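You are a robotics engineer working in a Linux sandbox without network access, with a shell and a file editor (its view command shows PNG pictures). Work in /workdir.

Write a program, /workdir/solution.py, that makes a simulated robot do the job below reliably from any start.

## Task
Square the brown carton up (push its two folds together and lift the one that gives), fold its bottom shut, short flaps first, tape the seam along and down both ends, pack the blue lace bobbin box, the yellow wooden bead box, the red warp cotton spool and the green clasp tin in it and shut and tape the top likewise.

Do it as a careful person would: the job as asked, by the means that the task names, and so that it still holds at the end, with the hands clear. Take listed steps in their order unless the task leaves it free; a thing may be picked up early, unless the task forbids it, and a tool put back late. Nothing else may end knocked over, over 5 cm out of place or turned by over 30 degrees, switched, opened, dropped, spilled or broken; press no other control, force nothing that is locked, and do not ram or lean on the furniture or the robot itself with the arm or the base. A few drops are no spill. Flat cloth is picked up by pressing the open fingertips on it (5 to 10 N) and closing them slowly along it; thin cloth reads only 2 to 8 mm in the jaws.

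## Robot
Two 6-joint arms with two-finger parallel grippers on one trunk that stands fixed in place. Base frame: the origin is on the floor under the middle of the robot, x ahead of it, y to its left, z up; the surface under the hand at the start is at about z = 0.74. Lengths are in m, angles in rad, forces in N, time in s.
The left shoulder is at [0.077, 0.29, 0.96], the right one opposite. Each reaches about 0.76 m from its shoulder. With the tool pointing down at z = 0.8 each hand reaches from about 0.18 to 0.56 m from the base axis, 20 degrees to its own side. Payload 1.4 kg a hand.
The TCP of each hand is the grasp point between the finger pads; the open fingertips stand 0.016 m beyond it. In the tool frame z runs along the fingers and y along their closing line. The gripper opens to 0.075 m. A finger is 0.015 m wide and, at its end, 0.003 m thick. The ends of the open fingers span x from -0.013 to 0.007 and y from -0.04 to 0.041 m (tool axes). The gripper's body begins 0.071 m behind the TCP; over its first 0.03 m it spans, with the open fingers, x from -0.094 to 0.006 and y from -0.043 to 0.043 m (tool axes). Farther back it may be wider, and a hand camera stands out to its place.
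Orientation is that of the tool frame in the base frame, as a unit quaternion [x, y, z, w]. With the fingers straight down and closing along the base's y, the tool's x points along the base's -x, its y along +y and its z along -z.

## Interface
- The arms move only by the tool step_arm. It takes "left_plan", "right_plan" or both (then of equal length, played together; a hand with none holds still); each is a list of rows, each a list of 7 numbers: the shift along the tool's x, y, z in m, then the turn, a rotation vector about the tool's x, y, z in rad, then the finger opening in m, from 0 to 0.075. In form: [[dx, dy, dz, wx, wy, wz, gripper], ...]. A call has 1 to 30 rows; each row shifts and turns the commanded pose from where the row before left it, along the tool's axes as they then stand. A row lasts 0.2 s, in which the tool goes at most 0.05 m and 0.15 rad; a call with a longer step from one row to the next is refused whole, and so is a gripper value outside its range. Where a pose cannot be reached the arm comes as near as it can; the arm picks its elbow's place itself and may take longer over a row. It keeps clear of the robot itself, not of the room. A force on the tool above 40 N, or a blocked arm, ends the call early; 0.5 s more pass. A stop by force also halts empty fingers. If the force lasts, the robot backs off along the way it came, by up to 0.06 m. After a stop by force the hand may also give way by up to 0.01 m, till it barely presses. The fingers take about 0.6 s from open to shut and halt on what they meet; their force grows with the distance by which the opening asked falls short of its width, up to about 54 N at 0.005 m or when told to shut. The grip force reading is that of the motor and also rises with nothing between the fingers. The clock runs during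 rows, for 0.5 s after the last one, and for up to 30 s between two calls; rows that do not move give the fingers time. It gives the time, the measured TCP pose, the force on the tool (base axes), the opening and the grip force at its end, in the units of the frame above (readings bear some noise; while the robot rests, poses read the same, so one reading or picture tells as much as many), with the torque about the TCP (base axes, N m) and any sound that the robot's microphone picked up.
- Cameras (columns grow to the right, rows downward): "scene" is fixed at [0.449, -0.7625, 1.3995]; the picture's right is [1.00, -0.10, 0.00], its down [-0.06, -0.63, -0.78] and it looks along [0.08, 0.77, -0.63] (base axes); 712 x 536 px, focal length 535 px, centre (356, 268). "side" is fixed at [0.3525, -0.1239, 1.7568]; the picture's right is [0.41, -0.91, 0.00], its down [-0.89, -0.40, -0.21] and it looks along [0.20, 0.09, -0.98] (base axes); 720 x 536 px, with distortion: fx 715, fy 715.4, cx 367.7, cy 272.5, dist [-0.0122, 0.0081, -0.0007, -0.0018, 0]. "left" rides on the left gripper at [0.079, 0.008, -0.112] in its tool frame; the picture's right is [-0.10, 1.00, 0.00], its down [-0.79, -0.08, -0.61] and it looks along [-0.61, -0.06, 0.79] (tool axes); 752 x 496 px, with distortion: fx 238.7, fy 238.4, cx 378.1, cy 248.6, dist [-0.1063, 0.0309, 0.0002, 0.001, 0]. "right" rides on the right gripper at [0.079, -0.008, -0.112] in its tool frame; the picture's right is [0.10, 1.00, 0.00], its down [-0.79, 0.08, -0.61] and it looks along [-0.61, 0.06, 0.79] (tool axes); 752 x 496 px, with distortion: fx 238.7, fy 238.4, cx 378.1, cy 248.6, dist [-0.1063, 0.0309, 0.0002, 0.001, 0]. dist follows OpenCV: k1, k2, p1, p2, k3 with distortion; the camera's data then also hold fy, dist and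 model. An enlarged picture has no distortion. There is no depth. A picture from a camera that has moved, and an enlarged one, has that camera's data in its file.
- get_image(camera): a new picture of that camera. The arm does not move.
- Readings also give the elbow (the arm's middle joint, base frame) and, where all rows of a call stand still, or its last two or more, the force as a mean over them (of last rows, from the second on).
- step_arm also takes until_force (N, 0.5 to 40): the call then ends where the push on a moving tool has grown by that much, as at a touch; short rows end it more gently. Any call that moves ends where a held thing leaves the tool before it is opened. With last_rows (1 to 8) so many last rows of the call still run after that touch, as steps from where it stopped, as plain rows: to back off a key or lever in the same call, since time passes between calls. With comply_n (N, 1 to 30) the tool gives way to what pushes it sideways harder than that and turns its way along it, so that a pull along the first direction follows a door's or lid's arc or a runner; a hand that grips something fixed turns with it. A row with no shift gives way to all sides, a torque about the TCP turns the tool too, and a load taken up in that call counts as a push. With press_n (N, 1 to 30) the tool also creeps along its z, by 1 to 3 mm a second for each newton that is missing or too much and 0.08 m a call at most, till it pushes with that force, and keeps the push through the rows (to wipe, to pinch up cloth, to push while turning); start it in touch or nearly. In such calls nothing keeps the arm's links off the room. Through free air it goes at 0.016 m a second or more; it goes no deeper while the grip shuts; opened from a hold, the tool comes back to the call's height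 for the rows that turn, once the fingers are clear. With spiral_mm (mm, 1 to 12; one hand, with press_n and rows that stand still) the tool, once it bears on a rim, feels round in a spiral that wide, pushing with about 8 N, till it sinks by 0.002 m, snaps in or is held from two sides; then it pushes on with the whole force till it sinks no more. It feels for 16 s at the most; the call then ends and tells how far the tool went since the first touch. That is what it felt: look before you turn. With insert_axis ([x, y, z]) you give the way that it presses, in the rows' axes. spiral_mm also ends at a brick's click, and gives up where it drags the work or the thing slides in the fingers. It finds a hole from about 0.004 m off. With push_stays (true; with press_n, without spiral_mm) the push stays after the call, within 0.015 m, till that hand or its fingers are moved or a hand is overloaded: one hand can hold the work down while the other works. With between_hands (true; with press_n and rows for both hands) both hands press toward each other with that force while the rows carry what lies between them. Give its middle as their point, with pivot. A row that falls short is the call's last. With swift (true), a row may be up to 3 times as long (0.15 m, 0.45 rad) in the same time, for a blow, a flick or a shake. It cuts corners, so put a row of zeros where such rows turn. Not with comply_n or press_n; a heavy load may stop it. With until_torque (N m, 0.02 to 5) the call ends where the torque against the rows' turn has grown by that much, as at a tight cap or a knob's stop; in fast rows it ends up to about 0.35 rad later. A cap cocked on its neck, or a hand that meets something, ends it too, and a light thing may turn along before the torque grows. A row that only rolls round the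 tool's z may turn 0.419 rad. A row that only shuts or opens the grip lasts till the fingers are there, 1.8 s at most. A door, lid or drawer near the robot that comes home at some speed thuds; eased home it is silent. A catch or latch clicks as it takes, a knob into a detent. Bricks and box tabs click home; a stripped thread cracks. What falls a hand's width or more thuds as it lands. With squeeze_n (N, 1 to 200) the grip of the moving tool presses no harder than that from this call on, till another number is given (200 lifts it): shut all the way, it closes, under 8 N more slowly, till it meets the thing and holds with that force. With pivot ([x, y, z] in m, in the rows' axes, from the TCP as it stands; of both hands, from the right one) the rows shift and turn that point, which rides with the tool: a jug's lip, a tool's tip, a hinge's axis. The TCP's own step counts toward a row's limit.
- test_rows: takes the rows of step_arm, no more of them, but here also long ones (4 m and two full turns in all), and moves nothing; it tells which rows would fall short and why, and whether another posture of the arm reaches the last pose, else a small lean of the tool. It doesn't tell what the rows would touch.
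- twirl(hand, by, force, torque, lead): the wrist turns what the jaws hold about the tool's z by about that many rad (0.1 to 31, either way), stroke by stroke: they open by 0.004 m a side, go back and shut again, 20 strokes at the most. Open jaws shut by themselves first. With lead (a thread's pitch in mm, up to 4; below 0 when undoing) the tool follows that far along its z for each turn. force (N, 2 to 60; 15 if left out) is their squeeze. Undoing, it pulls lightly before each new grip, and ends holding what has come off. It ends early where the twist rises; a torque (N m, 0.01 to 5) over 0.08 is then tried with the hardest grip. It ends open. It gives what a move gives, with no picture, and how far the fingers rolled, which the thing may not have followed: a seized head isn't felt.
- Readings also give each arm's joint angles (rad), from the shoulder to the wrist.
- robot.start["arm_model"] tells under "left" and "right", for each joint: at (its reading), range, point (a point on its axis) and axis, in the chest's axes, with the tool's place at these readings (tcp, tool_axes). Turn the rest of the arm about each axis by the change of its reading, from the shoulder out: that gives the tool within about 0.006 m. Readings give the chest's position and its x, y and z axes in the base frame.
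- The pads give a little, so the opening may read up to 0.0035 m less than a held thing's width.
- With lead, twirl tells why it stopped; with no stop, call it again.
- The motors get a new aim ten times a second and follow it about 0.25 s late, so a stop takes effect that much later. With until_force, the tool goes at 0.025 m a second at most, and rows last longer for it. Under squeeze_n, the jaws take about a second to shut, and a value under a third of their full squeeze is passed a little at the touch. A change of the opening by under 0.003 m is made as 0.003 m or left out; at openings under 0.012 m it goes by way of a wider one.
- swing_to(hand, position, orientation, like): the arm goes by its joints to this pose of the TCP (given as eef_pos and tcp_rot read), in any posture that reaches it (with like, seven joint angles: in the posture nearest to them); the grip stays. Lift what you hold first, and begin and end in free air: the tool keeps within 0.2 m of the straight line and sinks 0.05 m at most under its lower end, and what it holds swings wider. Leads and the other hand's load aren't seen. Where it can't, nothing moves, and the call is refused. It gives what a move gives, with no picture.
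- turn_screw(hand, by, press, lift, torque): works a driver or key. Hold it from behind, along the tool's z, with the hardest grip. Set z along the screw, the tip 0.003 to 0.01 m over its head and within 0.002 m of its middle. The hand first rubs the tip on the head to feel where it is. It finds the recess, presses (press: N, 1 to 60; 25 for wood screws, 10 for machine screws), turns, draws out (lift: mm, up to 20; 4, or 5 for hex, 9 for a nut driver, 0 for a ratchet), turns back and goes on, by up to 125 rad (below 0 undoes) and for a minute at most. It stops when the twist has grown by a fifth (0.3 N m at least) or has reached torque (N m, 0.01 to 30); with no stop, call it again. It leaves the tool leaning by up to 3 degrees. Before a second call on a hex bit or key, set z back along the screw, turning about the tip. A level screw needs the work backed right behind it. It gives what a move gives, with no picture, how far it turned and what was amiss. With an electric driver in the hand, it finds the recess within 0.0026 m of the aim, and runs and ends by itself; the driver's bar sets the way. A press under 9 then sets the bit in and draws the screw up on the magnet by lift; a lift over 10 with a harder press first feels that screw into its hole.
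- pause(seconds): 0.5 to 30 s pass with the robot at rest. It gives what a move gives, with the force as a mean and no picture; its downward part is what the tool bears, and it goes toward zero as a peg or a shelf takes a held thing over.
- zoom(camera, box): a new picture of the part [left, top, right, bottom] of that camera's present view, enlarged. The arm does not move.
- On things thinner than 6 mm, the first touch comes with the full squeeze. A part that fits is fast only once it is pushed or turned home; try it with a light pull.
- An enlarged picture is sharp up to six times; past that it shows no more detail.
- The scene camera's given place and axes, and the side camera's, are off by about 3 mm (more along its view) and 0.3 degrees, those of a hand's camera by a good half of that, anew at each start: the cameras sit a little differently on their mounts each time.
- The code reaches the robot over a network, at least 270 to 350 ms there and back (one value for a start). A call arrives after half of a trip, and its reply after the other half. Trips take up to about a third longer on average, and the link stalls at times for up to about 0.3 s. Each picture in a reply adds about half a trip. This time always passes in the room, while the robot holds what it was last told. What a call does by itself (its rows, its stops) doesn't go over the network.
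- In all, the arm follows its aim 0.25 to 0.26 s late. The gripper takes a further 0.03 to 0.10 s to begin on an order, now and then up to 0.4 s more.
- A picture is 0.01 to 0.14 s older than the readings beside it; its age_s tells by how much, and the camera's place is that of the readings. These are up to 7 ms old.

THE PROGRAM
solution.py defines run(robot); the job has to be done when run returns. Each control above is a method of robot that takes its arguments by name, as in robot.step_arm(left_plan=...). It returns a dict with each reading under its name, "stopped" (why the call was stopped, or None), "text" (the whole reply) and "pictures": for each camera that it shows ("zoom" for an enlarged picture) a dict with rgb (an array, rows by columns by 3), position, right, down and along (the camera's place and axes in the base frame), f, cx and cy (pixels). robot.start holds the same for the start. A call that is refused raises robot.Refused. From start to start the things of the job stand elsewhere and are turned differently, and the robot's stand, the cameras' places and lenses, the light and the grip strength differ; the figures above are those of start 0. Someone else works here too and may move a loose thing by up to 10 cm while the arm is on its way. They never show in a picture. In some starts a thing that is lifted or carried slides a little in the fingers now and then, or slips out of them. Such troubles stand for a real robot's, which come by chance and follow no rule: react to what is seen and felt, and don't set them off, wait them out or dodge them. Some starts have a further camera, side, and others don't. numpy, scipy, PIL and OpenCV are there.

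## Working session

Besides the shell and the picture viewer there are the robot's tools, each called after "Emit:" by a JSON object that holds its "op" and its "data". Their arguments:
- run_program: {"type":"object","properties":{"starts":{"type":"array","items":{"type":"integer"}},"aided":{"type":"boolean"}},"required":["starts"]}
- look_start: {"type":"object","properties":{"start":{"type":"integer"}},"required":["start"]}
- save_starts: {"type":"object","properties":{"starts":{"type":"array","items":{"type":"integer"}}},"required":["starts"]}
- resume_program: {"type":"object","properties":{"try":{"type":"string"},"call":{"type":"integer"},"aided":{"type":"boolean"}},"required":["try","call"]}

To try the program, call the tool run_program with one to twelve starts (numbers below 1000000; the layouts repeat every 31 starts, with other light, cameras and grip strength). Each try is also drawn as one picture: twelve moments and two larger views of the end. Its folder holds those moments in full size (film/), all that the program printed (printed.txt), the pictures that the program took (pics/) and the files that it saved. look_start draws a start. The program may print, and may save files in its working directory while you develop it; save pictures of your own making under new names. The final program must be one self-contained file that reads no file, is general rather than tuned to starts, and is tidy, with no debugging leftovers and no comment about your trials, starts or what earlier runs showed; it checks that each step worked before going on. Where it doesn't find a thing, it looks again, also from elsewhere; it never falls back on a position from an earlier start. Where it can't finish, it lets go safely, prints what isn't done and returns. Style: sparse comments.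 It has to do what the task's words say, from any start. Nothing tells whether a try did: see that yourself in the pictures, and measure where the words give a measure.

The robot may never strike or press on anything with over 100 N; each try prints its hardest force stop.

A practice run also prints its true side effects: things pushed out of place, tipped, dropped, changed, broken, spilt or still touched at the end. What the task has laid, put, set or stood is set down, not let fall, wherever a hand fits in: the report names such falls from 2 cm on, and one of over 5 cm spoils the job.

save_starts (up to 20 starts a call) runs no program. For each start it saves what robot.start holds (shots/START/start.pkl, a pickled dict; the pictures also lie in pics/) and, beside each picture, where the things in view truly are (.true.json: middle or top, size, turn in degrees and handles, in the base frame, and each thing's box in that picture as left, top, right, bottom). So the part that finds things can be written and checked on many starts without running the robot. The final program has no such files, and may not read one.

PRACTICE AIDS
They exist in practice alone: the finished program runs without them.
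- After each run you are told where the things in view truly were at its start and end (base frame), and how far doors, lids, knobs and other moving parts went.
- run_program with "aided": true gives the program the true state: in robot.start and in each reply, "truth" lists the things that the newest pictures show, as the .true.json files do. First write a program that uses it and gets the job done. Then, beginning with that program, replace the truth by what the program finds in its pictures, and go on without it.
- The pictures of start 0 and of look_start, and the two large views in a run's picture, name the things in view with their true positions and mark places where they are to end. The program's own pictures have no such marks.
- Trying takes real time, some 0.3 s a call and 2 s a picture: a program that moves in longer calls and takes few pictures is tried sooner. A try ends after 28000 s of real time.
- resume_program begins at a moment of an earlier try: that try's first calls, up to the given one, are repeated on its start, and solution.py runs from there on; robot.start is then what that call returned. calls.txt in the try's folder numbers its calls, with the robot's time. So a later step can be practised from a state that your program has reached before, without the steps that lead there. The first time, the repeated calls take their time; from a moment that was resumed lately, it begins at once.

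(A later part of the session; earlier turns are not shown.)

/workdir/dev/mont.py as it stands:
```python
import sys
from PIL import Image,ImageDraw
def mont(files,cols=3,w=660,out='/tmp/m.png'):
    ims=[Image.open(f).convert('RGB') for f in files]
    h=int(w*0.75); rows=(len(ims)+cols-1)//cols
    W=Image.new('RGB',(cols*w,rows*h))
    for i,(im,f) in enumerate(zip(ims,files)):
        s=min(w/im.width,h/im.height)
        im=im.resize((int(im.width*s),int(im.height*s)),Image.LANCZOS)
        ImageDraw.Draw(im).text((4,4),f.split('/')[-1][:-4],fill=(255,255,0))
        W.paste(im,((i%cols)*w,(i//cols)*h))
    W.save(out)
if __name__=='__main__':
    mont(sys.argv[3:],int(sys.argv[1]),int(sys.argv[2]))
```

```bash
cd /workdir/src; cat f_carton.py g_square.py h_fold.py x_t.py build.sh dev.py fake.py
```

```text
# ---------------------------------------------------------------- watching the carton

class Carton:
    """The opened carton: its pose, its skew and the angles of the flaps at both ends."""

    def __init__(self, pose, skew=0.0, upper=(0, 0, 0, 0), lower=(0, 0, 0, 0)):
        self.pose, self.skew, self.upper, self.lower = pose, skew, np.array(upper, float), np.array(lower, float)
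        self.support = 0.0

    def parts(self):
        return moved(self.pose, open_carton(self.skew, self.upper, self.lower))

    def boxes(self):
        corners = self.pose.inv()(np.vstack(self.parts()[0][0]))
        low, high = corners.min(axis=0), corners.max(axis=0)
        return [(Pose(self.pose((low + high) / 2), self.pose.R), (high - low) / 2)]

    def fitted(self, views, loose=(0.06,) * 4, spread=(0.012, 0.012, 0.08, 0.04), reach=30):
        def carton(x):
            return Carton(self.pose.turned(UP, x[2]).shifted((x[0], x[1], 0)), x[3], x[4:8], x[8:])
        fit = Fit(views, lambda x: carton(x).parts(), np.r_[0, 0, 0, self.skew, self.upper, self.lower],
                  np.r_[spread, loose, (0.04,) * 4]).solve(reach)
        found = carton(fit.x)
        found.support, found.error = fit.support, fit.error
        log('   carton', found.pose.p, np.degrees([bearing(found.pose.R[:, 1]) - np.pi / 2, found.skew, *found.upper, *found.lower]).round(),
            round(fit.support, 2), fit.error[:3], [(v.name, int(h), int(c)) for v, h, c in zip(views, fit.hits[:, 0], fit.counts[:, 0])])
        return found


def watching(hand, target, distance=0.25, lean=rad(38), aside=0.0):
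    out = heading(bearing(target - shoulder(hand)) + aside)
    R = frame(mix(-UP, out, lean), -out)
    return eased(hand, Pose(target - R @ (-0.01, 0, distance), R))


def step_back(A, target):
    go(A, room(A), left=watching('left', target, 0.28, rad(48), rad(-20)), right=watching('right', target, aside=rad(8)),
       grip={h: OPEN for h in HANDS})
    return look_all(A)


def room(A, *without):
    """Boxes that the hands keep clear of."""
    boxes = [PLATFORM]
    for name, pose in A.things.items():
        if name not in without:
            corners = np.vstack([s for solids, _, _ in SHAPES[name] for s in solids])
            boxes.append((Pose(pose((corners.min(axis=0) + corners.max(axis=0)) / 2), pose.R), np.ptp(corners, axis=0) / 2))
    return boxes + (A.carton.boxes() if A.carton and 'carton' not in without else [])


def look_all(A):
    return A.look(*HANDS, *A.fixed)


def inspect(A, **loose):
    """Steps back from the opened carton and measures it."""
    A.carton = A.carton.fitted(step_back(A, A.carton.pose((0, 0, -0.05))), **loose)
    truth(A)
    return A.carton


# ---------------------------------------------------------------- squaring

SQUARING = on_table((0.45, -0.17, rad(3)))


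def see_flat(A):
    A.things['carton'], fit = locate(step_back(A, A.things['carton'].p), SHAPES['carton'], A.things['carton'])
    log('   flat', numbers(A.things['carton']), fit.support)


def drag(A, start, goal):
    """Slides the flat carton under two fingertips."""
    across = heading(np.pi / 2 + start.yaw - start.toward(goal, 0.5).yaw)
    spots = {h: start.inv()(start.p - SIDE[h] * 0.095 * across + 0.009 * UP) for h in HANDS}

    def pose(h, place, lift=0.0, over=0.0):
        out = unit((place(spots[h]) - shoulder(h)) * (1, 1, 0))
        beyond = over * unit(goal(spots[h]) - start(spots[h]))
        return tip_pose(place(spots[h]) + lift * UP + beyond, mix(-UP, out, leans[h]), -out)

    leans = {h: rad(10) for h in HANDS}
    for h in HANDS:
        while leans[h] < rad(40) and margin(h, [pose(h, p, lift) for p in (start, goal) for lift in (0, 0.06)]) < rad(8):
            leans[h] += rad(4)

    go(A, room(A), **{h: pose(h, start, 0.05) for h in HANDS}, grip={h: 0 for h in HANDS})
    A.move(*[pose(h, start, 0.002) for h in HANDS])
    A.move(*[[pose(h, start)] * 5 + [pose(h, start.toward(goal, k / 4)) for k in range(1, 5)] + [pose(h, goal, 0, 0.012)]
             for h in HANDS], step=0.009, press_n=7)
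    A.move(*[pose(h, goal, 0.06) for h in HANDS])
    for h in HANDS:
        A.reset(h)
    A.things['carton'] = goal


def square(A):
    """The left hand stops the left fold, the right hand pushes the right one and lifts it over."""
    flat = A.things['carton']
    v, u = flat.R[:, 0], -flat.R[:, 1]
    origin = flat.p - 0.07 * u
    fold_error = 0.0

    def blocker(gap, lift=0.0, tilt=27, push=0.0):
        pose = tip_pose(origin - (gap + 0.103) * u + (lift + 0.001) * UP, mix(-UP, u, rad(tilt)), -v)
        return leaning('left', pose, push * (u - 0.3 * UP))

    def lifter(angle, lean=0, push=0.0, down=0.0, lift=0.0, gap=0.0):
        fold = origin + (0.1 + gap + fold_error) * u + (0.006 + lift) * UP + 0.14 * mix(u, UP, rad(angle))
        z = mix(-UP, u, rad(lean))
        pose = tip_pose(fold + 0.011 * z + 0.0142 * mix(u, UP, rad(lean)), z, u)
        return leaning('right', pose, -push * u - down * UP, fold)

    def squeeze(*rows):
        A.move([blocker(0.01, -0.003, push=0.65 * f) for _, _, f in rows], [lifter(*row) for row in rows], step=0.012, turn=0.05)
        return np.linalg.norm(A.read('right')((-0.013, 0, 0.01)) - A.read('left')((0, 0, TIP)))

    go(A, room(A), left=blocker(0.012, 0.05), right=lifter(2, lift=0.05, gap=0.012), grip={'left': 0, 'right': 0.045})
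    A.feel(left=blocker(0.012), right=lifter(2, gap=0.012))
    for lean in -10, -14, -7:
        A.move(blocker(0.012, -0.003), lifter(2, lean, gap=0.012, lift=0.003))
        A.move(right=lifter(2, lean, gap=-0.038 - fold_error, lift=0.003), step=0.008, rest=1)
        fold_error += (A.read('right').p - lifter(2, lean).p) @ u
        shut = squeeze((2, lean, 7), (2, lean, 15), (3, lean, 20))
        closer = shut - squeeze((7, lean, 23), (7, lean - 6, 23), (8, lean + 4, 23), (16, lean, 21), (26, lean, 17), (36, lean, 11))
        log('   closer', fold_error, closer)
        if 0.002 < closer < 0.03:
            break
        if closer > 0.03:
            raise Trouble('the fold slipped from the finger')
        squeeze((26, lean, 10), (14, lean, 10), (4, lean, 8), (3, lean, 0))
        A.move(blocker(0.022, 0.002), lifter(2, lean, gap=0.02, lift=0.01), step=0.012)
    else:
        raise Trouble('the carton does not open')
    squeeze((45, -5, 7))
    plan = (55, -3, 6, 1), (65, 2, 5.5, 3), (75, 8, 5, 6), (85, 12, 4.5, 8)
    A.move(blocker(0.012, -0.002, 45), [lifter(*row) for row in plan], step=0.015)
    A.move([blocker(0.05, 0.02, 45), blocker(0.13, 0.2, 20)], step=0.04)
    plan = (95, 15, 3.5, 9), (105, 18, 2.5, 9), (115, 20, 1.5, 9), (125, 20, 1, 8), (134, 20, 1, 9)
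    A.move(right=[lifter(*row) for row in plan], step=0.012)
    A.pause(4)
    plan = (130, 5), (115, 5), (100, 4), (90, 2)
    A.move(right=[lifter(a, 20, 1, down) for a, down in plan] + [lifter(85, lift=0.06, gap=0.02)], step=0.015)
    del A.things['carton']
    A.carton = Carton(Pose(origin + fold_error * u - 0.05 * v + 0.0715 * UP, frame(-v, UP)))


# ---------------------------------------------------------------- standing it up

def flap_grip(pose, pitch, tilt=0.0, flap=None):
    """The right hand on the +x flap of a carton that is tilted about its lowest edge."""
    hinge = Pose((0.0715, 0.03, 0), np.eye(3)).turned((0, 1, 0), -tilt, (-0.073, 0, TABLE - pose.p[2])).p
    return pose * Pose(hinge - 0.058 * rot_y(pitch)[:, 0], frame(rot_y(pitch) @ heading(rad(10)), (0, -1, 0)))


def stand_up(A, goal):
    """Lifts the lying carton by its upper flap and sets it down on its far end."""
    lying = A.carton.pose
    edge = Pose(lying((0.0715, 0.03 + 0.07 * A.carton.skew, 0.07)), np.column_stack([-lying.R[:, 2], lying.R[:, 1], UP]))
    z = heading(rad(10))
    grip = edge * tip_pose((0.028, 0, 0), z, np.cross(z, UP)).turned((0, 1, 0), rad(35), (0, 0, 0))
    at = lambda ahead, up: grip.shifted(edge.R @ (ahead, 0, up))
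    go(A, room(A), right=at(-0.05, 0), grip={'right': 0.07})
    A.move(right=at(0.008, 0), step=0.015)
    A.move(right=at(0.012, 0.025), step=0.008, grip={'right': 0}, rest=3)
    log('   flap', A.opening('right'))
    A.move(right=at(0.03, 0.1), step=0.02)
    pitch = rad(80)
    above = flap_grip(goal, pitch, rad(22)).shifted(0.02 * UP)
    A.move(right=[A.cmd['right'].toward(above, 0.5).shifted(0.03 * UP), above], step=0.02)
    A.move(right=[flap_grip(goal, pitch, rad(t)) for t in (22, 15, 8, 0)], step=0.012, rest=1)
    A.jaws(right=0.04)
    A.move(right=[eased('right', A.cmd['right'].shifted(d * UP)) for d in (0.03, 0.06)])
    A.carton = Carton(goal, 0, (0, 0, 0, 0), A.carton.lower)


# ---------------------------------------------------------------- folding the flaps

def short_pose(box, hand, angle, gap=0.003, push=0.0, arm=0.043, opening=0.065):
    """The inner fingertip behind a short flap at that angle; the outer finger hangs outside the end wall."""
    s = -SIDE[hand]
    R = frame((np.tan(rad(30)), -s * np.tan(rad(20)), -1), -heading(rad(-10 * s)))
    flap = Pose((0, s * 0.1015, -0.003), rot((1, 0, 0), s * rad(angle)))
    tip = flap((0.015, s * gap, arm))
    pose = box * Pose(tip + s * R[:, 1] * opening / 2, R).back(TIP)
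    return leaning(hand, pose, (box * flap).R @ (0, -s * push, 0), box(tip))


def fold_short(A, goal):
    """Creases each short flap against its end wall, and with both in the fingers brings the carton to the goal."""
    box = A.carton.pose
    at = lambda h, *a, **k: short_pose(box, h, *a, **k)
    shut = lambda h, place: short_pose(place, h, 157, 0.0015, opening=0.021)
    plan = (0, 0), (10, 2.5), (20, 4.2), (30, 3.8), (45, 3.5), (60, 3.2), (75, 3.2), (90, 3.3), (115, 3.5)
    against = [max(0, f * np.cos(rad(a))) for a, f in plan]
    go(A, room(A), left=at('left', 0, 0.03), right=at('right', 0, 0.03, arm=-0.012), grip={h: 0.065 for h in HANDS})
    A.move([at('left', a, push=f) for a, f in plan], [at('right', 0, push=f, arm=-0.012) for f in against], step=0.01)
    A.move(shut('left', box), at('right', 0, 0.02), grip={'left': 0.021}, step=0.02, rest=1)
    A.move([leaning('left', shut('left', box), -f * box.R[:, 1]) for f in against], [at('right', a, push=f) for a, f in plan], step=0.01)
    A.move(right=shut('right', box), grip={'right': 0.021}, step=0.02, rest=1)
    show(A, at=box.p, size=0.25)
    A.move(*[[shut(h, box.toward(goal, k / 4)) for k in range(5)] for h in HANDS], step=0.01, rest=8)
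    show(A, at=box.p, size=0.25)
    box = goal
    A.move(*[[at(h, a) for a in (115, 90, 70)] + [at(h, 70).back(0.05)] for h in HANDS], grip={h: 0.065 for h in HANDS}, step=0.02)
    A.carton = Carton(goal, A.carton.skew, (*A.carton.upper[:2], rad(95), rad(95)), A.carton.lower)


def long_pose(box, hand, angle, gap=0.004, push=0.0, arm=0.053, aside=0.0):
    """The shut fingertips behind a long flap at that angle: the left hand has the far flap, the right hand the near one."""
    s = -SIDE[hand]
    inward, across, roll = rad({'left': (40, -55, 160), 'right': (40, 20, 75)}[hand])
    flap = Pose((s * 0.0715, 0, 0), rot((0, 1, 0), -s * rad(angle)))
    pose = box * tip_pose(flap((s * gap, 0.02, arm)), (-s * np.tan(inward), np.tan(across), -1), heading(roll))
    return leaning(hand, pose, (box * flap).R @ (-s * push, 0, 0) - s * aside * box.R[:, 0])


def fold_long(A):
    box = A.carton.pose
    at = lambda h, *a, **k: long_pose(box, h, *a, **k)
    plan = (0, 0), (10, 3.5), (20, 6), (30, 5.5), (45, 5), (60, 4.5), (75, 4.5), (90, 7)
    against = [f * np.cos(rad(a)) for a, f in plan]
    go(A, room(A), left=at('left', 0, 0.03, arm=0), right=at('right', 0, 0.03), grip={h: 0 for h in HANDS})
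    A.move([at('left', 0, push=f, arm=-0.006) for f in against], [at('right', a, push=f) for a, f in plan], step=0.01)
    show(A, at=box.p, size=0.25)
    A.move([at('left', 0, 0.02, arm=0), at('left', 0, 0.02)], at('right', 90, push=9, arm=0.045), step=0.02)
    A.move([at('left', a, push=f) for a, f in plan], [at('right', 90, push=9, arm=0.045, aside=0.6 * f) for f in against], step=0.01)
    show(A, at=box.p, size=0.25)
    A.pause(2)
    A.move(*[[at(h, a) for a in (90, 65, 40)] + [at(h, 30, 0.03)] for h in HANDS], step=0.015)
    A.carton.upper[:2] = rad(51)
TAPING = flat_pose((0.43, -0.145, 0.91), rad(42))
def run(robot):
    A, S = begin(robot, CK)
    fold_short(A, TAPING)
    inspect(A)
    mark(A, 'short')
    fold_long(A)
    inspect(A, loose=(0.15, 0.15, 0.02, 0.02))
    mark(A, 'long')
#!/bin/bash
# build.sh [-r RUN NAME] files...
cd /workdir/src
CK="CK = None"
if [ "$1" = "-r" ]; then d=$(ls -d /workdir/runs/$2* | head -1); CK="CK = '$(cat $d/ck_$3.txt)'"; echo $(basename $d) $(grep "MARK $3 " $d/log.txt); shift 3; fi
{ cat [a-w]_*.py; for f in "$@"; do cat $f; done; echo; echo "$CK"; } > ../solution.py
python3 -m py_compile ../solution.py
# ---- dev only
import pickle, base64, zlib
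np.set_printoptions(precision=4, suppress=True, linewidth=200)
LOG = open('log.txt', 'w')
REC = []


def log(*a):
    print(*a, file=LOG, flush=True)


class Proxy:
    def __init__(self, robot, n=0):
        self._r = robot
        self.n = n
        self.start = robot.start
        self.Refused = robot.Refused
        self.truth = {}; self.now = {}
        self._take(robot.start)

    def _take(self, r):
        t = r.get('truth')
        if t:
            t = t['things'] if isinstance(t, dict) else t
            self.now = {x['name']: x for x in t}
            self.truth.update(self.now)

    def __getattr__(self, name):
        f = getattr(self._r, name)
        def call(**kw):
            r = f(**kw)
            self.n += 1
            self._take(r)
            return r
        return call


_send = Arms.send


def send(self, track, **options):
    for h, t in track.items():
        m = margin(h, t)
        if m < 0.026:
            k = int(np.argmin([joints(h, p)[1] for p in t]))
            log('   !!MARGIN', h, round(np.degrees(m), 1), 'call', self.robot.n + 1, 'row', k, np.round(np.degrees(joints(h, t[k])[0])))
    n = max(map(len, track.values()))
    at = lambda h, k: actual(h, track[h][k], self.fault[h]) if h in track else self.cmd[h]
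    apart = min((clear_of_balls(*[arm_balls(h, at(h, k), self.grip[h]) for h in HANDS]), k) for k in range(n))
    if apart[0] < 0.015:
        log('   !!APART', round(apart[0], 3), 'row', apart[1], 'of', n, 'call', self.robot.n + 1)
    aim = {h: actual(h, t[-1], self.fault[h]) for h, t in track.items()}
    stopped = _send(self, track, **options)
    REC.append((self.robot.n, {h: (c.p, c.R) for h, c in self.cmd.items()}, {k: v for k, v in self.state.items() if k != 'pictures'}))
    extra = [l[:110] for l in self.state['text'].split('\n') if not l.startswith(('time', 'left_', 'right_', 'chest', 'stops so')) and 'joints allow' not in l]
    for h in track:
        m = self.read(h)
        i = lambda v: ' '.join(f'{x:.0f}' for x in v)
        log(f"#{self.robot.n} t{self.state['time']:.0f} {h[0]} [{i(m.p * 1000)}] e[{i((m.p - aim[h].p) * 1000)}|"
            f"{i(np.degrees(Rot.from_matrix(m.R @ aim[h].R.T).as_rotvec()))}] F[{i(self.force(h))}] o{self.opening(h) * 1000:.1f}", extra or '')
        extra = None
    return stopped


Arms.send = send


def show(arms, cam='scene', at=None, size=0.2):
    r = arms.robot
    if at is not None:
        c = CAMS[cam]
        q = np.array([c['right'], c['down'], c['along']]) @ (np.asarray(at) - c['position'])
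        x, y, w = c['cx'] + c['f'] * q[0] / q[2], c['cy'] + c['f'] * q[1] / q[2], c['f'] * size / q[2]
        H, W = c['shape']
        x, y = np.clip(x, w, W - w), np.clip(y, 0.75 * w, H - 0.75 * w)
        r.zoom(camera=cam, box=[int(x - w), int(y - 0.75 * w), int(x + w), int(y + 0.75 * w)])
    else:
        r.get_image(camera=cam)
    th = getattr(r, 'now', {})
    short = lambda n: ''.join(w[0] for w in n.split()[2:4])
    log(f'   PIC{r.n}', ' '.join(f"{short(n)}={t['now']:.0f}" for n, t in sorted(th.items()) if 'now' in t and 'carton' in n),
        *[f"{n[-6:]}{t['centre']} {t.get('yaw', '')} {t.get('tilt', '')}" for n, t in sorted(th.items()) if n in ('brown carton', 'red tape gun')])
    return th


CAMS = {}


def truth(A):
    t = A.robot.truth
    if 'brown carton left wall' in t and 'brown carton right wall' in t:
        l, r = [vec(*t[f'brown carton {n} wall']['centre']) for n in HANDS]
        short = lambda n: ''.join(w[0] for w in n.split()[2:4])
        log('   TRUE ', (l + r) / 2, round(np.degrees(bearing(l - r)) - 90), ' '.join(f"{short(n)}={x['now']:.0f}" for n, x in sorted(t.items()) if 'now' in x and 'carton' in n))


def begin(robot, packed=None):
    """Returns the robot and a dict of saved variables."""
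    if packed is None:
        arms = Robot(Proxy(robot))
        for k, c in robot.start['pictures'].items():
            CAMS[k] = {**{a: b for a, b in c.items() if a != 'rgb'}, 'shape': c['rgb'].shape[:2]}
        return arms, {}
    n, state, cams, truth, saved = loads(zlib.decompress(base64.b64decode(packed)))
    arms = Robot.__new__(Robot)
    arms.carton = None
    arms.__dict__.update(state)
    arms.robot, arms.state = Proxy(robot, n), robot.start
    arms.robot.truth = truth
    CAMS.update(cams)
    return arms, saved


def dumps(x):
    import io
    class P(pickle.Pickler):
        def persistent_id(self, o):
            if isinstance(o, type) and globals().get(o.__name__) is o:
                return o.__name__
    f = io.BytesIO(); P(f, protocol=2).dump(x)
    return f.getvalue()


def loads(b):
    import io
    class U(pickle.Unpickler):
        def persistent_load(self, name):
            return globals()[name]
    return U(io.BytesIO(b)).load()


def mark(arms, name, **saved):
    if not REC or REC[-1][0] != arms.robot.n:
        arms.move(right=arms.cmd['right'])
    data = (arms.robot.n, {k: v for k, v in arms.__dict__.items() if k not in ('robot', 'state')}, CAMS, arms.robot.truth, saved)
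    open(f'ck_{name}.txt', 'w').write(base64.b64encode(zlib.compress(dumps(data))).decode())
    pickle.dump(REC, open('rec.pkl', 'wb'))
    log(f'== MARK {name} call {arms.robot.n}')



_view = Robot.view
VIEWS = []


def view(self, camera, pic):
    v = _view(self, camera, pic)
    VIEWS.append((self.robot.n, camera, {k: x for k, x in self.state.items() if k not in ('pictures', 'truth', 'arm_model')},
                  {k: x for k, x in pic.items() if k != 'rgb'}, v.pose.p, v.pose.R, v.balls, dict(self.robot.now)))
    pickle.dump(VIEWS, open('views.pkl', 'wb'))
    return v


Robot.view = view

FAKE = False
"""Dry run of solution.py on a perfect robot: catches typos and reach problems."""
import sys,pickle,json,os,numpy as np
from scipy.spatial.transform import Rotation as Rot
os.makedirs('/tmp/fake',exist_ok=True); os.chdir('/tmp/fake')
s=int(sys.argv[1]); ns={'__name__':'solution'}
exec(open('/workdir/solution.py').read(),ns)
class R:
    class Refused(Exception): pass
    def __init__(r):
        r.start=pickle.load(open(f'/workdir/shots/{s}/start.pkl','rb'))
        r.start['truth']=[t for c in r.start['pictures'] for t in json.load(open(f'/workdir/shots/{s}/pics/000_{c}.true.json'))['things']]
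        r.st={k:v for k,v in r.start.items() if k not in('pictures','truth')}; r.st['text']=''
        if ns.get('CK'):
            cmd=ns['loads'](ns['zlib'].decompress(ns['base64'].b64decode(ns['CK'])))[1]['sent']
            for h,P in cmd.items(): r.st[h+'_eef_pos']=r.start[h+'_eef_pos']=P.p; r.st[h+'_tcp_rot']=r.start[h+'_tcp_rot']=Rot.from_matrix(P.R).as_quat()
    def step_arm(r,**k):
        for h in('left','right'):
            p=np.array(r.st[h+'_eef_pos']);Q=Rot.from_quat(r.st[h+'_tcp_rot'])
            for w in k.get(h+'_plan',[]):
                assert np.linalg.norm(w[:3])<=.0501 and np.linalg.norm(w[3:6])<=.1501,w
                p=p+Q.apply(w[:3]);Q=Q*Rot.from_rotvec(w[3:6]);r.st[h+'_opening']=w[6]
            r.st[h+'_eef_pos']=p;r.st[h+'_tcp_rot']=Q.as_quat()
        r.st['time']+=.85+.2*len(k.get('left_plan',k.get('right_plan')))
        return dict(r.st)
    def swing_to(r,**k): return dict(r.st)
    def pause(r,seconds): r.st['time']+=seconds; return dict(r.st)
    def get_image(r,camera): return {'pictures':{camera:r.start['pictures'][camera]},'truth':r.start['truth']}
    def zoom(r,camera,box): return {'pictures':{'zoom':r.start['pictures'][camera]},'truth':r.start['truth']}
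ns['Robot'].feel=lambda self,**p:self.move(**p)
ns['FAKE']=True
if 'Carton' in ns: ns['Carton'].fitted=lambda self,*a,**k:self
class F: support=1
ns['locate']=lambda views,parts,guess,*a,**k:(guess,F)
if len(sys.argv)>2: exec(sys.argv[2],ns)
ns['run'](R())
L=open('log.txt').read().split('\n')
print('\n'.join(l for l in L if '!!' in l or 'MARK' in l)); print([l for l in L if l.startswith('#')][-1])
```

Emit:
{"op": "resume_program", "data": {"try": "048_start24", "call": 68, "aided": true}}

```text
start 24: the program ran to its end; ended at 193 s after 29 calls; force stops 0; side effects: none; picture: runs/049_start24/film.png
truly, at the start (base frame, m): brown carton middle [0.395, -0.1, 0.741], turned -90.0 degrees; blue lace bobbin box middle [0.352, 0.221, 0.754], turned -176.0 degrees; brown carton inside top [0.35, -0.1, 0.813], turned -90.0 degrees; yellow wooden bead box middle [0.601, 0.135, 0.758], turned -154.0 degrees; red warp cotton spool middle [0.259, 0.109, 0.761], turned -59.0 degrees; green clasp tin middle [0.489, 0.201, 0.757], turned -168.0 degrees; brown carton left bottom flap middle [0.313, -0.07, 0.747], turned to 0.0 degrees (shut 90.0, open 0.0); brown carton front bottom flap middle [0.31, -0.1, 0.741], turned to 0.0 degrees (shut 90.0, open 0.0); brown carton left wall middle [0.395, -0.07, 0.747], turned to 2.0 degrees (shut 90.0, open 0.0); brown carton back bottom flap middle [0.309, -0.24, 0.75], turned to 0.0 degrees (shut 90.0, open 0.0); brown carton back wall middle [0.395, -0.24, 0.75], turned to 178.0 degrees (shut 90.0, open 0.0); brown carton left top flap middle [0.477, -0.07, 0.747], turned to 0.0 degrees (shut 90.0, open 0.0); brown carton front top flap middle [0.48, -0.1, 0.741], turned to 0.0 degrees (shut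 90.0, open 0.0); brown carton back top flap middle [0.48, -0.24, 0.75], turned to 0.0 degrees (shut 90.0, open 0.0); red tape gun middle [0.414, -0.486, 0.769], turned 10.0 degrees; door lever middle [0.089, 0.522, 1.021], turned to -0.0 degrees (shut 0.0, open 40.0)
truly, at the end (base frame, m): brown carton middle [0.37, -0.192, 0.86], turned -49.0 degrees; blue lace bobbin box middle [0.352, 0.221, 0.754], turned -176.0 degrees; brown carton inside top [0.424, -0.145, 0.905], turned -49.0 degrees; yellow wooden bead box middle [0.601, 0.135, 0.758], turned -154.0 degrees; red warp cotton spool middle [0.259, 0.109, 0.761], turned -59.0 degrees; green clasp tin middle [0.489, 0.201, 0.757], turned -168.0 degrees; brown carton front bottom flap middle [0.391, -0.173, 0.932], turned to 53.0 degrees (shut 90.0, open 0.0); brown carton left bottom flap middle [0.382, -0.098, 0.904], turned to 94.4 degrees (shut 90.0, open 0.0); brown carton left wall middle [0.36, -0.07, 0.86], turned to 87.3 degrees (shut 90.0, open 0.0); brown carton back bottom flap middle [0.462, -0.121, 0.933], turned to 51.1 degrees (shut 90.0, open 0.0); brown carton right bottom flap middle [0.47, -0.197, 0.904], turned to 95.3 degrees (shut 90.0, open 0.0); brown carton back wall middle [0.483, -0.103, 0.86], turned to 92.7 degrees (shut 90.0, open 0.0); brown carton right wall middle [0.492, -0.225, 0.86], turned to 87.3 degrees (shut 90.0, open 0.0); brown carton front top flap middle [0.37, -0.192, 0.775], turned to 0.3 degrees (shut 90.0, open 0.0); brown carton left top flap middle [0.36, -0.07, 0.778], turned to 0.0 degrees (shut 90.0, open 0.0); brown carton back top flap middle [0.482, -0.104, 0.775], turned to 1.9 degrees (shut 90.0, open 0.0)
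truly, parts that move: brown carton left bottom flap turns from 90 (shut) to 0 (open) degrees: 0 at the start, 0 to 156.1 on the way, 94.4 at the end; brown carton front bottom flap turns from 90 (shut) to 0 (open) degrees: 0 at the start, 0 to 90.5 on the way, 53 at the end; brown carton left wall turns from 90 (shut) to 0 (open) degrees: 2 at the start, 2 to 135 on the way, 87.3 at the end; brown carton back bottom flap turns from 90 (shut) to 0 (open) degrees: 0 at the start, -30.5 to 90.5 on the way, 51.1 at the end; brown carton back wall turns from 90 (shut) to 0 (open) degrees: 178 at the start, 45 to 178 on the way, 92.7 at the end; brown carton left top flap turns from 90 (shut) to 0 (open) degrees: 0 at the start, 0 to 0 on the way, 0 at the end; brown carton front top flap turns from 90 (shut) to 0 (open) degrees: 0 at the start, -2.2 to 2 on the way, 0.3 at the end; brown carton back top flap turns from 90 (shut) to 0 (open) degrees: 0 at the start, 0 to 4.2 on the way, 1.9 at the end
```

```bash
cd /workdir; cat last.sh; rm -f /tmp/m.png; ./last.sh 3 520 6 60
```

```text
#!/bin/bash
# last.sh cols width [first picture index] : log + montage of the newest run
d=$(ls -d /workdir/runs/* | tail -1); echo $d; cat $d/log.txt | cut -c1-260 | tail -${4:-60}
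python3 /workdir/dev/mont.py ${1:-3} ${2:-500} $(ls $d/pics/*.png | grep -v /000_ | tail -${3:-12})
/workdir/runs/049_start24
   !!route right 2 -0.005 [0.023 0.256]
#69 t136 l [380 34 955] e[-1 1 0|0 0 -0] F[-2 2 -0] o64.7 
#69 t136 r [516 -271 903] e[-1 1 3|0 -0 0] F[0 -1 1] o65.0 
#70 t141 l [409 -28 896] e[7 -7 7|-2 -2 0] F[1 -1 3] o64.7 
#70 t141 r [507 -248 901] e[1 -1 1|-0 -0 -0] F[1 -0 0] o65.0 
#71 t142 l [409 -31 883] e[4 0 5|-0 -1 0] F[-0 1 5] o21.3 
#71 t142 r [513 -262 956] e[1 1 1|0 -0 -0] F[-4 1 -2] o65.0 
#72 t147 l [409 -29 881] e[4 2 3|0 -1 1] F[-0 2 2] o21.3 
#72 t147 r [491 -210 898] e[2 6 6|2 -1 -0] F[2 -0 5] o65.0 
#73 t148 r [491 -207 885] e[5 3 7|1 -1 -0] F[-1 -0 5] o20.0 
   PIC74 bb=-3 bt=2 bw=93 fb=1 lb=156 lt=0 lw=87 rb=157 rt=-0 rw=87 carton[0.373, -0.154, 0.86] -64.0 90
#75 t153 l [374 -65 881] e[3 1 2|0 -1 0] F[-2 4 2] o21.3 
#75 t153 r [503 -212 882] e[0 0 4|0 0 -1] F[-5 -0 4] o20.3 
   PIC76 bb=-3 bt=2 bw=96 fb=1 ft=-0 lb=156 lt=0 lw=84 rt=-0 rw=84 carton[0.369, -0.186, 0.86] -49.0 90
#77 t156 l [346 -69 968] e[-0 -0 -3|0 0 -0] F[1 2 -2] o65.0 
#77 t156 r [497 -237 970] e[-0 -0 -1|-0 0 -1] F[6 -1 2] o65.0 
#78 t160 l [357 58 1038] e[-0 0 -2|0 1 1] F[1 -2 -1] o74.9 
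#78 t160 r [290 -228 1052] e[-0 0 1|0 0 0] F[2 -0 2] o74.9 
   carton [ 0.4295 -0.1433  0.91  ] [40. -3. -3. -1. 95. 95. -0. -2. -2. -1.] 0.75 [0.0012 0.0012 0.0039] [('left', 135, 163), ('right', 91, 151), ('scene', 121, 158), ('side', 139, 166)]
   TRUE  [ 0.4275 -0.1465  0.86  ] 40 bb=-3 bt=1 bw=93 fb=1 ft=0 lb=103 lt=0 lw=87 rb=104 rt=-0 rw=87
#83 t164 r [290 -227 1051] e[-1 0 1|0 0 0] F[1 -1 2] o74.9 
== MARK short call 83
#84 t169 l [491 -47 921] e[-0 1 2|-0 0 -0] F[1 0 1] o0.0 
#84 t169 r [333 -204 975] e[-1 -1 -0|-0 -0 0] F[-1 -0 0] o0.0 
#85 t174 l [474 -64 911] e[2 1 -2|0 -0 0] F[2 1 0] o0.0 
#85 t174 r [393 -152 924] e[-1 7 13|4 -1 1] F[-3 -2 10] o0.0 
   PIC86 bb=-3 bt=4 bw=93 fb=90 ft=-2 lb=94 lt=0 lw=87 rb=95 rw=87 carton[0.372, -0.19, 0.86] -49.0 90
#87 t176 l [484 -55 967] e[0 -0 -4|0 0 0] F[-2 -0 -2] o0.0 
#87 t176 r [391 -156 924] e[4 11 17|5 -2 1] F[2 1 8] o0.0 
#88 t180 l [434 -101 921] e[6 -6 20|-4 -2 -1] F[-1 5 9] o0.0 
#88 t180 r [390 -157 924] e[3 10 16|5 -1 1] F[-2 -1 11] o0.0 
   PIC89 bb=90 bt=0 bw=93 fb=90 ft=2 lb=94 lt=0 lw=87 rb=95 rw=87 carton[0.368, -0.193, 0.86] -49.0 90
#91 t186 l [469 -68 980] e[1 0 0|-0 -0 1] F[-5 2 0] o0.0 
#91 t186 r [359 -184 982] e[1 -0 -0|-0 0 -0] F[1 1 -1] o0.0 
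#92 t190 l [356 58 1041] e[-0 -1 1|-0 0 0] F[3 -1 1] o74.9 
#92 t190 r [291 -225 1052] e[0 1 1|0 -0 -0] F[1 -0 1] o74.9 
   carton [ 0.428  -0.1443  0.91  ] [41. -3. 51. 52. 95. 95.  1. -2. -2. -1.] 0.78 [0.0012 0.0012 0.0039] [('left', 115, 147), ('right', 92, 150), ('scene', 149, 179), ('side', 146, 163)]
   TRUE  [ 0.426  -0.1475  0.86  ] 40 bb=51 bt=2 bw=93 fb=53 ft=0 lb=94 lt=0 lw=87 rb=95 rt=-0 rw=87
#97 t193 r [290 -225 1052] e[-1 1 1|0 -0 -0] F[0 -0 1] o74.9 
== MARK long call 97
```

View /tmp/m.png

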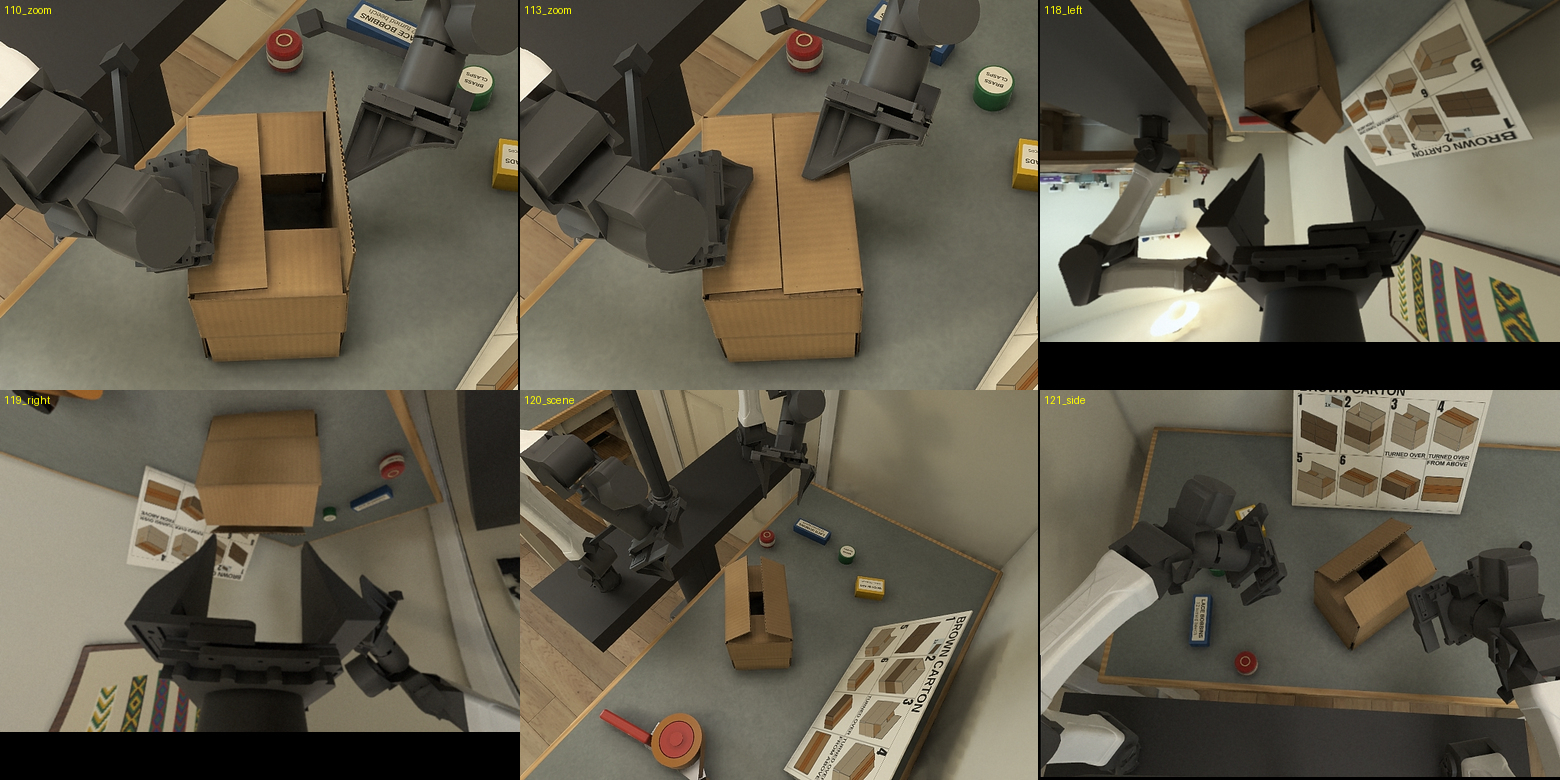

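```bash
cd /workdir; cat src/old/x_long.py; sed -n '/^def run/,$p' runs/041_start24/solution.py | cut -c1-200
```

```text
def long_pose(B, hand, angle, gap=0.004, push=0, arm=0.053):
    s = -SIDE[hand]
    inward, across, roll = rad({'left': (40, -55, 160), 'right': (40, 20, 75)}[hand])
    F = Pose((s * 0.0715, 0, 0), rot((0, 1, 0), -s * rad(angle)))
    P = B * tip_pose(F((s * gap, 0.02, arm)), (-s * np.tan(inward), np.tan(across), -1), heading(roll))
    return leaning(hand, P, (B * F).R @ (-s * push, 0, 0))


def fold_long(A, B):
    at = lambda h, *a, **k: long_pose(B, h, *a, **k)
    go(A, [carton_box(B)], left=at('left', 0, 0.03, arm=0), right=at('right', 0, 0.03), grip={'left': 0, 'right': 0})
    for h, o in ('right', 'left'), ('left', 'right'):
        A.move(**{h: at(h, 0, 0.03), o: at(o, 0, 0.03, arm=0)})
        for plan in ((0, 0), (10, 3.5), (20, 6), (30, 5.5)), ((45, 5), (60, 4.5), (75, 4.5), (90, 7)):
            A.move(**{h: [at(h, a, push=f) for a, f in plan], o: [at(o, 0, push=f * np.cos(rad(a)), arm=-0.004) for a, f in plan]}, step=0.01)
        A.robot.pause(seconds=2)
        A.move(**{h: [at(h, a) for a in (90, 65, 40)] + [at(h, 30, 0.03)], o: at(o, 0, 0.03, arm=0)}, step=0.015)
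        show(A, at=B.p, size=0.25)


def gun_pose(roller, T, lam):
    u = -mix(UP, T, rad(lam)); n = np.cross(UP, T)
    return Pose(roller, np.column_stack([u, np.cross(n, u), n]))


def gun_grip(back, tilt, flip):
    return Pose((-back, 0.033, -0.007), frame((np.sin(tilt), 0, -np.cos(tilt)), (1 if flip else -1, 0, 0)))


def take_gun(A, B):
    t = A.robot.truth['red tape gun']
    C = flat_pose(t['centre'], rad(t['yaw']))
    G = C * flat_pose((0.1415, -0.0505, 0), 0)
    P = G * gun_grip(0.22, 0, False)
    go(A, [carton_box(B), (C, (0.155, 0.063, 0.03))], right=P.back(0.08), grip={'right': 0.05})
    A.move(right=P, rest=1)
    A.jaws(right=0)
    turn = rad(58) - C.yaw
    A.move(right=[P.shifted(0.012 * UP)] + [P.turned(UP, turn * k / 4, C.p).shifted(0.012 * UP) for k in range(1, 5)] + [P.turned(UP, turn, C.p)], step=0.02)
    A.jaws(right=0.05)
    G = G.turned(UP, turn, C.p)
    A.move(right=A.cmd['right'].back(0.08))
    g = gun_grip(0.19, rad(25), True)
    P = G * g
    A.travel(right=P.back(0.08))
    A.move(right=P, rest=1)
    A.jaws(right=0)
    A.move(right=P.shifted(0.15 * UP))
    return g


def hold_pose(B, z, y=0.075, force=0):
    P = B * tip_pose((0, y, z), (0, -np.tan(rad(42)), -1), (0, 1, 0))
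    return leaning('left', P, -force * UP)


def taper(B, g, y, z, lam, force=(0, 0), x=0):
    roller = B((x, y, z))
    G = gun_pose(roller, B.R[:, 1], lam)
    return leaning('right', leaning('right', G * g, 5.3 * UP, G((-0.11, 0.05, 0))), B.R @ (0, *force), roller)


def keep_pose(B, z, force=0, y=0.04):
    P = B * tip_pose((0.05, y, z), (-1, -0.9, -1), (0, 1, 0))
    return leaning('left', P, -force * UP)
def run(robot):
    A, S = begin(robot, CK)
    B = standing_truth(A, 0.91)
    log(B.p, np.degrees(B.yaw))
    fold_short(A, B)
    mark(A, 'short')
    B = standing_truth(A, 0.91)
    fold_long(A, B)
    mark(A, 'long')
    B = standing_truth(A, 0.91)
    go(A, [carton_box(B)], left=hold_pose(B, 0.08), grip={'left': 0.056})
    g = take_gun(A, B)
    A.move(left=hold_pose(B, 0.045), step=0.012)
    A.move(left=[hold_pose(B, 0.035, force=3), hold_pose(B, 0.02, force=7), hold_pose(B, 0.006, force=14)], step=0.008, rest=1)
    show(A, at=B.p, size=0.25)
    B = standing_truth(A, 0.91)
    A.travel(right=[taper(B, g, -0.21, -0.02, 0, x=-0.08), taper(B, g, -0.14, -0.06, 0)])
    mark(A, 'gun', B=B, g=g)
    A.move(right=[taper(B, g, -0.115, -0.06, 0), taper(B, g, -0.115, -0.06, 0, (5, 0))], step=0.008, rest=2)
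    A.move(right=taper(B, g, -0.115, -0.01, 0, (5, 2)), step=0.008)
    A.move(right=[taper(B, g, -0.103 - 0.012 * np.cos(a), 0.003 + 0.012 * np.sin(a), 5, (5, -7 * np.sin(a))) for a in rad([0, 30, 60, 90])] + [taper(B, g, -0.04, 0.015, 10, (3, -8))], step=0.008)
    show(A, at=B.p, size=0.25)
    mark(A, 'top', B=B, g=g)
    A.move(left=[hold_pose(B, 0.006, force=3), hold_pose(B, 0.03, 0.08)], step=0.012)
    A.move(left=keep_pose(B, 0.03), grip={'left': 0})
    A.move(left=[keep_pose(B, 0.005), keep_pose(B, 0.003, 10)], step=0.008, rest=1)
    show(A, at=B.p, size=0.25)
    A.move(right=[taper(B, g, 0.03, 0.015, 30, (3, -8)), taper(B, g, 0.09, 0.015, 50, (3, -8))], step=0.01)
    show(A, at=B.p, size=0.25)
    mark(A, 'edge', B=B, g=g)
    A.move(right=[taper(B, g, 0.103 + 0.012 * np.sin(a), 0.003 + 0.012 * np.cos(a), 56, (2 * np.cos(a) - 5 * np.sin(a), -7 * np.cos(a) - 2 * np.sin(a))) for a in rad([0, 30, 60, 90])], step=0.006)
    show(A, at=B.p, size=0.25)
    A.move(right=taper(B, g, 0.115, -0.06, 56, (-5, -2)), step=0.008)
    show(A, at=B((0, 0.1, -0.02)), size=0.15)
    mark(A, 'down', B=B, g=g)

CK = 'eJylWAl0E9UabkrZCrIWRDYrshQUpIqAAk4RcYBahAFrRKAk7bRJTJP8kwmlSLEgbSkoSxGQnQKllK2lLLLVwXsRwRUV9wV9Phdc6/Opz+357jKTSdIGOOel50wnM/ffvvv9y01hbFLq4AKISbLGxcTEuOVsFSzsdpLXL0Ps5P4LoEkBxCVZLeSZD5pmegK5vv
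```

```bash
cd /workdir; cut -c1-230 runs/041_start24/log.txt | tail -50; ls runs/041_start24/pics | tail -12; rm -f /tmp/m.png; python3 dev/mont.py 3 520 $(ls runs/041_start24/pics/*.png | tail -6)
```

```text
   PIC68 bb=-1 bt=1 bw=93 fb=51 lb=98 lt=-0 lw=87 rb=93 rt=-0 rw=87 carton[0.38, -0.166, 0.86] -44.0 90
#69 t150 l [474 -30 964] e[1 -1 -7|-0 1 0] F[-1 -0 -2] o0.0 
#69 t150 r [334 -202 921] e[0 -1 -1|-0 0 -0] F[-0 -1 1] o0.0 
#70 t152 l [444 -67 959] e[20 4 -3|0 -3 3] F[8 5 2] o0.0 
#70 t152 r [350 -182 916] e[-9 -3 -7|-1 2 0] F[-2 -6 1] o0.0 
#71 t155 l [440 -74 898] e[26 8 -3|2 -4 5] F[7 6 3] o0.0 
#71 t155 r [337 -185 911] e[-15 -3 -7|-1 4 1] F[-8 -6 1] o0.0 
#73 t160 l [452 -53 975] e[0 -1 -4|-0 1 0] F[-6 2 -1] o0.0 
#73 t160 r [332 -204 917] e[-2 -3 -5|-1 0 0] F[-1 -1 -1] o0.0 
   PIC74 bb=2 bt=0 bw=93 fb=50 ft=1 lb=98 lt=-0 lw=87 rb=93 rw=87 carton[0.35, -0.204, 0.86] -42.0 90
#75 t162 r [332 -204 917] e[-2 -3 -5|-1 0 0] F[-0 -0 -1] o0.0 
== MARK long call 75
   route left 2 0.0
#76 t166 l [335 -98 998] e[-2 -2 -3|-0 1 0] F[2 -4 1] o55.6 
   route right 2 0.004
#77 t169 r [342 -515 840] e[2 2 -2|0 0 0] F[-0 1 0] o49.4 
#78 t171 r [342 -516 761] e[2 1 -1|0 -0 -0] F[0 0 0] o49.4 
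#79 t173 r [342 -516 761] e[2 1 -1|0 0 0] F[-0 1 2] o21.8 
#80 t175 r [391 -562 761] e[3 -1 -1|0 -1 -0] F[1 -2 2] o21.8 
#81 t178 r [391 -563 762] e[3 -1 -1|0 -1 -0] F[-0 0 0] o49.9 
#82 t180 r [389 -561 836] e[2 1 -6|0 -0 -0] F[1 0 -1] o49.9 
#83 t185 r [387 -566 830] e[2 -0 -4|-0 0 1] F[0 -1 0] o49.9 
#84 t187 r [406 -540 761] e[2 -3 -1|-1 -0 1] F[-1 -2 4] o49.9 
#85 t189 r [405 -538 760] e[2 -2 -2|-0 0 -0] F[1 -3 3] o21.8 
#86 t191 r [404 -543 899] e[1 -7 -13|-2 1 0] F[-1 2 -6] o21.8 
#87 t192 l [336 -98 966] e[-1 -2 -1|-1 1 -0] F[-1 -1 3] o55.6 
#88 t196 l [328 -100 927] e[10 -26 26|-8 -2 0] F[-5 6 23] o55.6 
   PIC89 bb=2 bt=-6 bw=93 fb=90 ft=9 lb=98 lt=-0 lw=87 rb=93 carton[0.354, -0.199, 0.86] -44.0 90 pe gun[0.414, -0.492, 0.907] 59.0 1
#90 t202 r [544 -253 1041] e[-6 -1 -13|0 4 -1] F[6 -2 -4] o21.8 
== MARK gun call 90
#91 t205 r [524 -235 1040] e[17 -17 -7|-6 -5 -2] F[4 -5 -4] o21.6 
#92 t207 r [525 -234 1092] e[18 -18 -9|-6 -5 -2] F[2 -3 -7] o21.6 
#93 t211 r [434 -160 1113] e[6 -1 7|1 -3 0] F[3 -2 6] o21.6 
   PIC94 bb=2 bt=-9 bw=92 fb=91 ft=15 lb=109 lt=-0 lw=88 rb=97 carton[0.349, -0.205, 0.858] -44.0 89 pe gun[0.441, -0.185, 1.067] -58.0 88
#95 t213 r [434 -159 1113] e[6 -0 7|1 -3 0] F[2 -1 6] o21.6 
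== MARK top call 95
#96 t215 l [339 -89 947] e[-2 -3 -5|-0 1 -0] F[0 0 -2] o55.6 
#97 t217 l [405 -72 956] e[-6 -3 6|-2 1 -1] F[-6 3 7] o0.0 
#98 t220 l [411 -69 921] e[-1 -13 22|-6 1 -1] F[-3 5 17] o0.0 
   PIC99 bb=-66 bt=-6 bw=92 fb=91 lb=105 lt=-0 lw=88 rb=96 rw=88 carton[0.352, -0.201, 0.858] -46.0 89 pe gun[0.44, -0.183, 1.067] -59.0 88
#100 t227 r [242 13 1063] e[-1 -2 -4|-0 0 0] F[0 1 -3] o21.6 
   PIC101 bb=-65 bt=-10 bw=92 fb=54 lb=98 lt=-0 lw=88 rb=93 rw=88 carton[0.351, -0.203, 0.86] -46.0 90 pe gun[0.265, -0.024, 1.035] -41.0 90
#102 t229 r [241 14 1061] e[-2 -1 -6|0 1 0] F[-0 -0 -3] o21.6 
== MARK edge call 102
#103 t232 r [227 15 1047] e[-4 7 -9|3 3 2] F[0 3 -3] o21.6 
   PIC104 bb=-65 bt=-11 bw=87 fb=47 lb=98 lt=-0 lw=93 rb=93 rw=93 carton[0.358, -0.21, 0.86] -46.0 90 pe gun[0.251, -0.031, 1.037] -47.0 88
#105 t234 r [229 12 1004] e[-1 5 12|-5 -3 3] F[-7 7 12] o22.1 
   PIC106 bb=-66 bt=-10 bw=87 fb=45 lb=98 lt=-0 lw=93 rb=93 rw=93 carton[0.369, -0.218, 0.86] -44.0 90 pe gun[0.252, -0.032, 1.009] -47.0 87
#107 t236 r [229 12 1004] e[-1 5 12|-5 -3 3] F[-7 7 10] o22.1 
== MARK down call 107
117_zoom.json
117_zoom.png
123_zoom.json
123_zoom.png
129_zoom.json
129_zoom.png
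131_zoom.json
131_zoom.png
134_zoom.json
134_zoom.png
137_zoom.json
137_zoom.png
```

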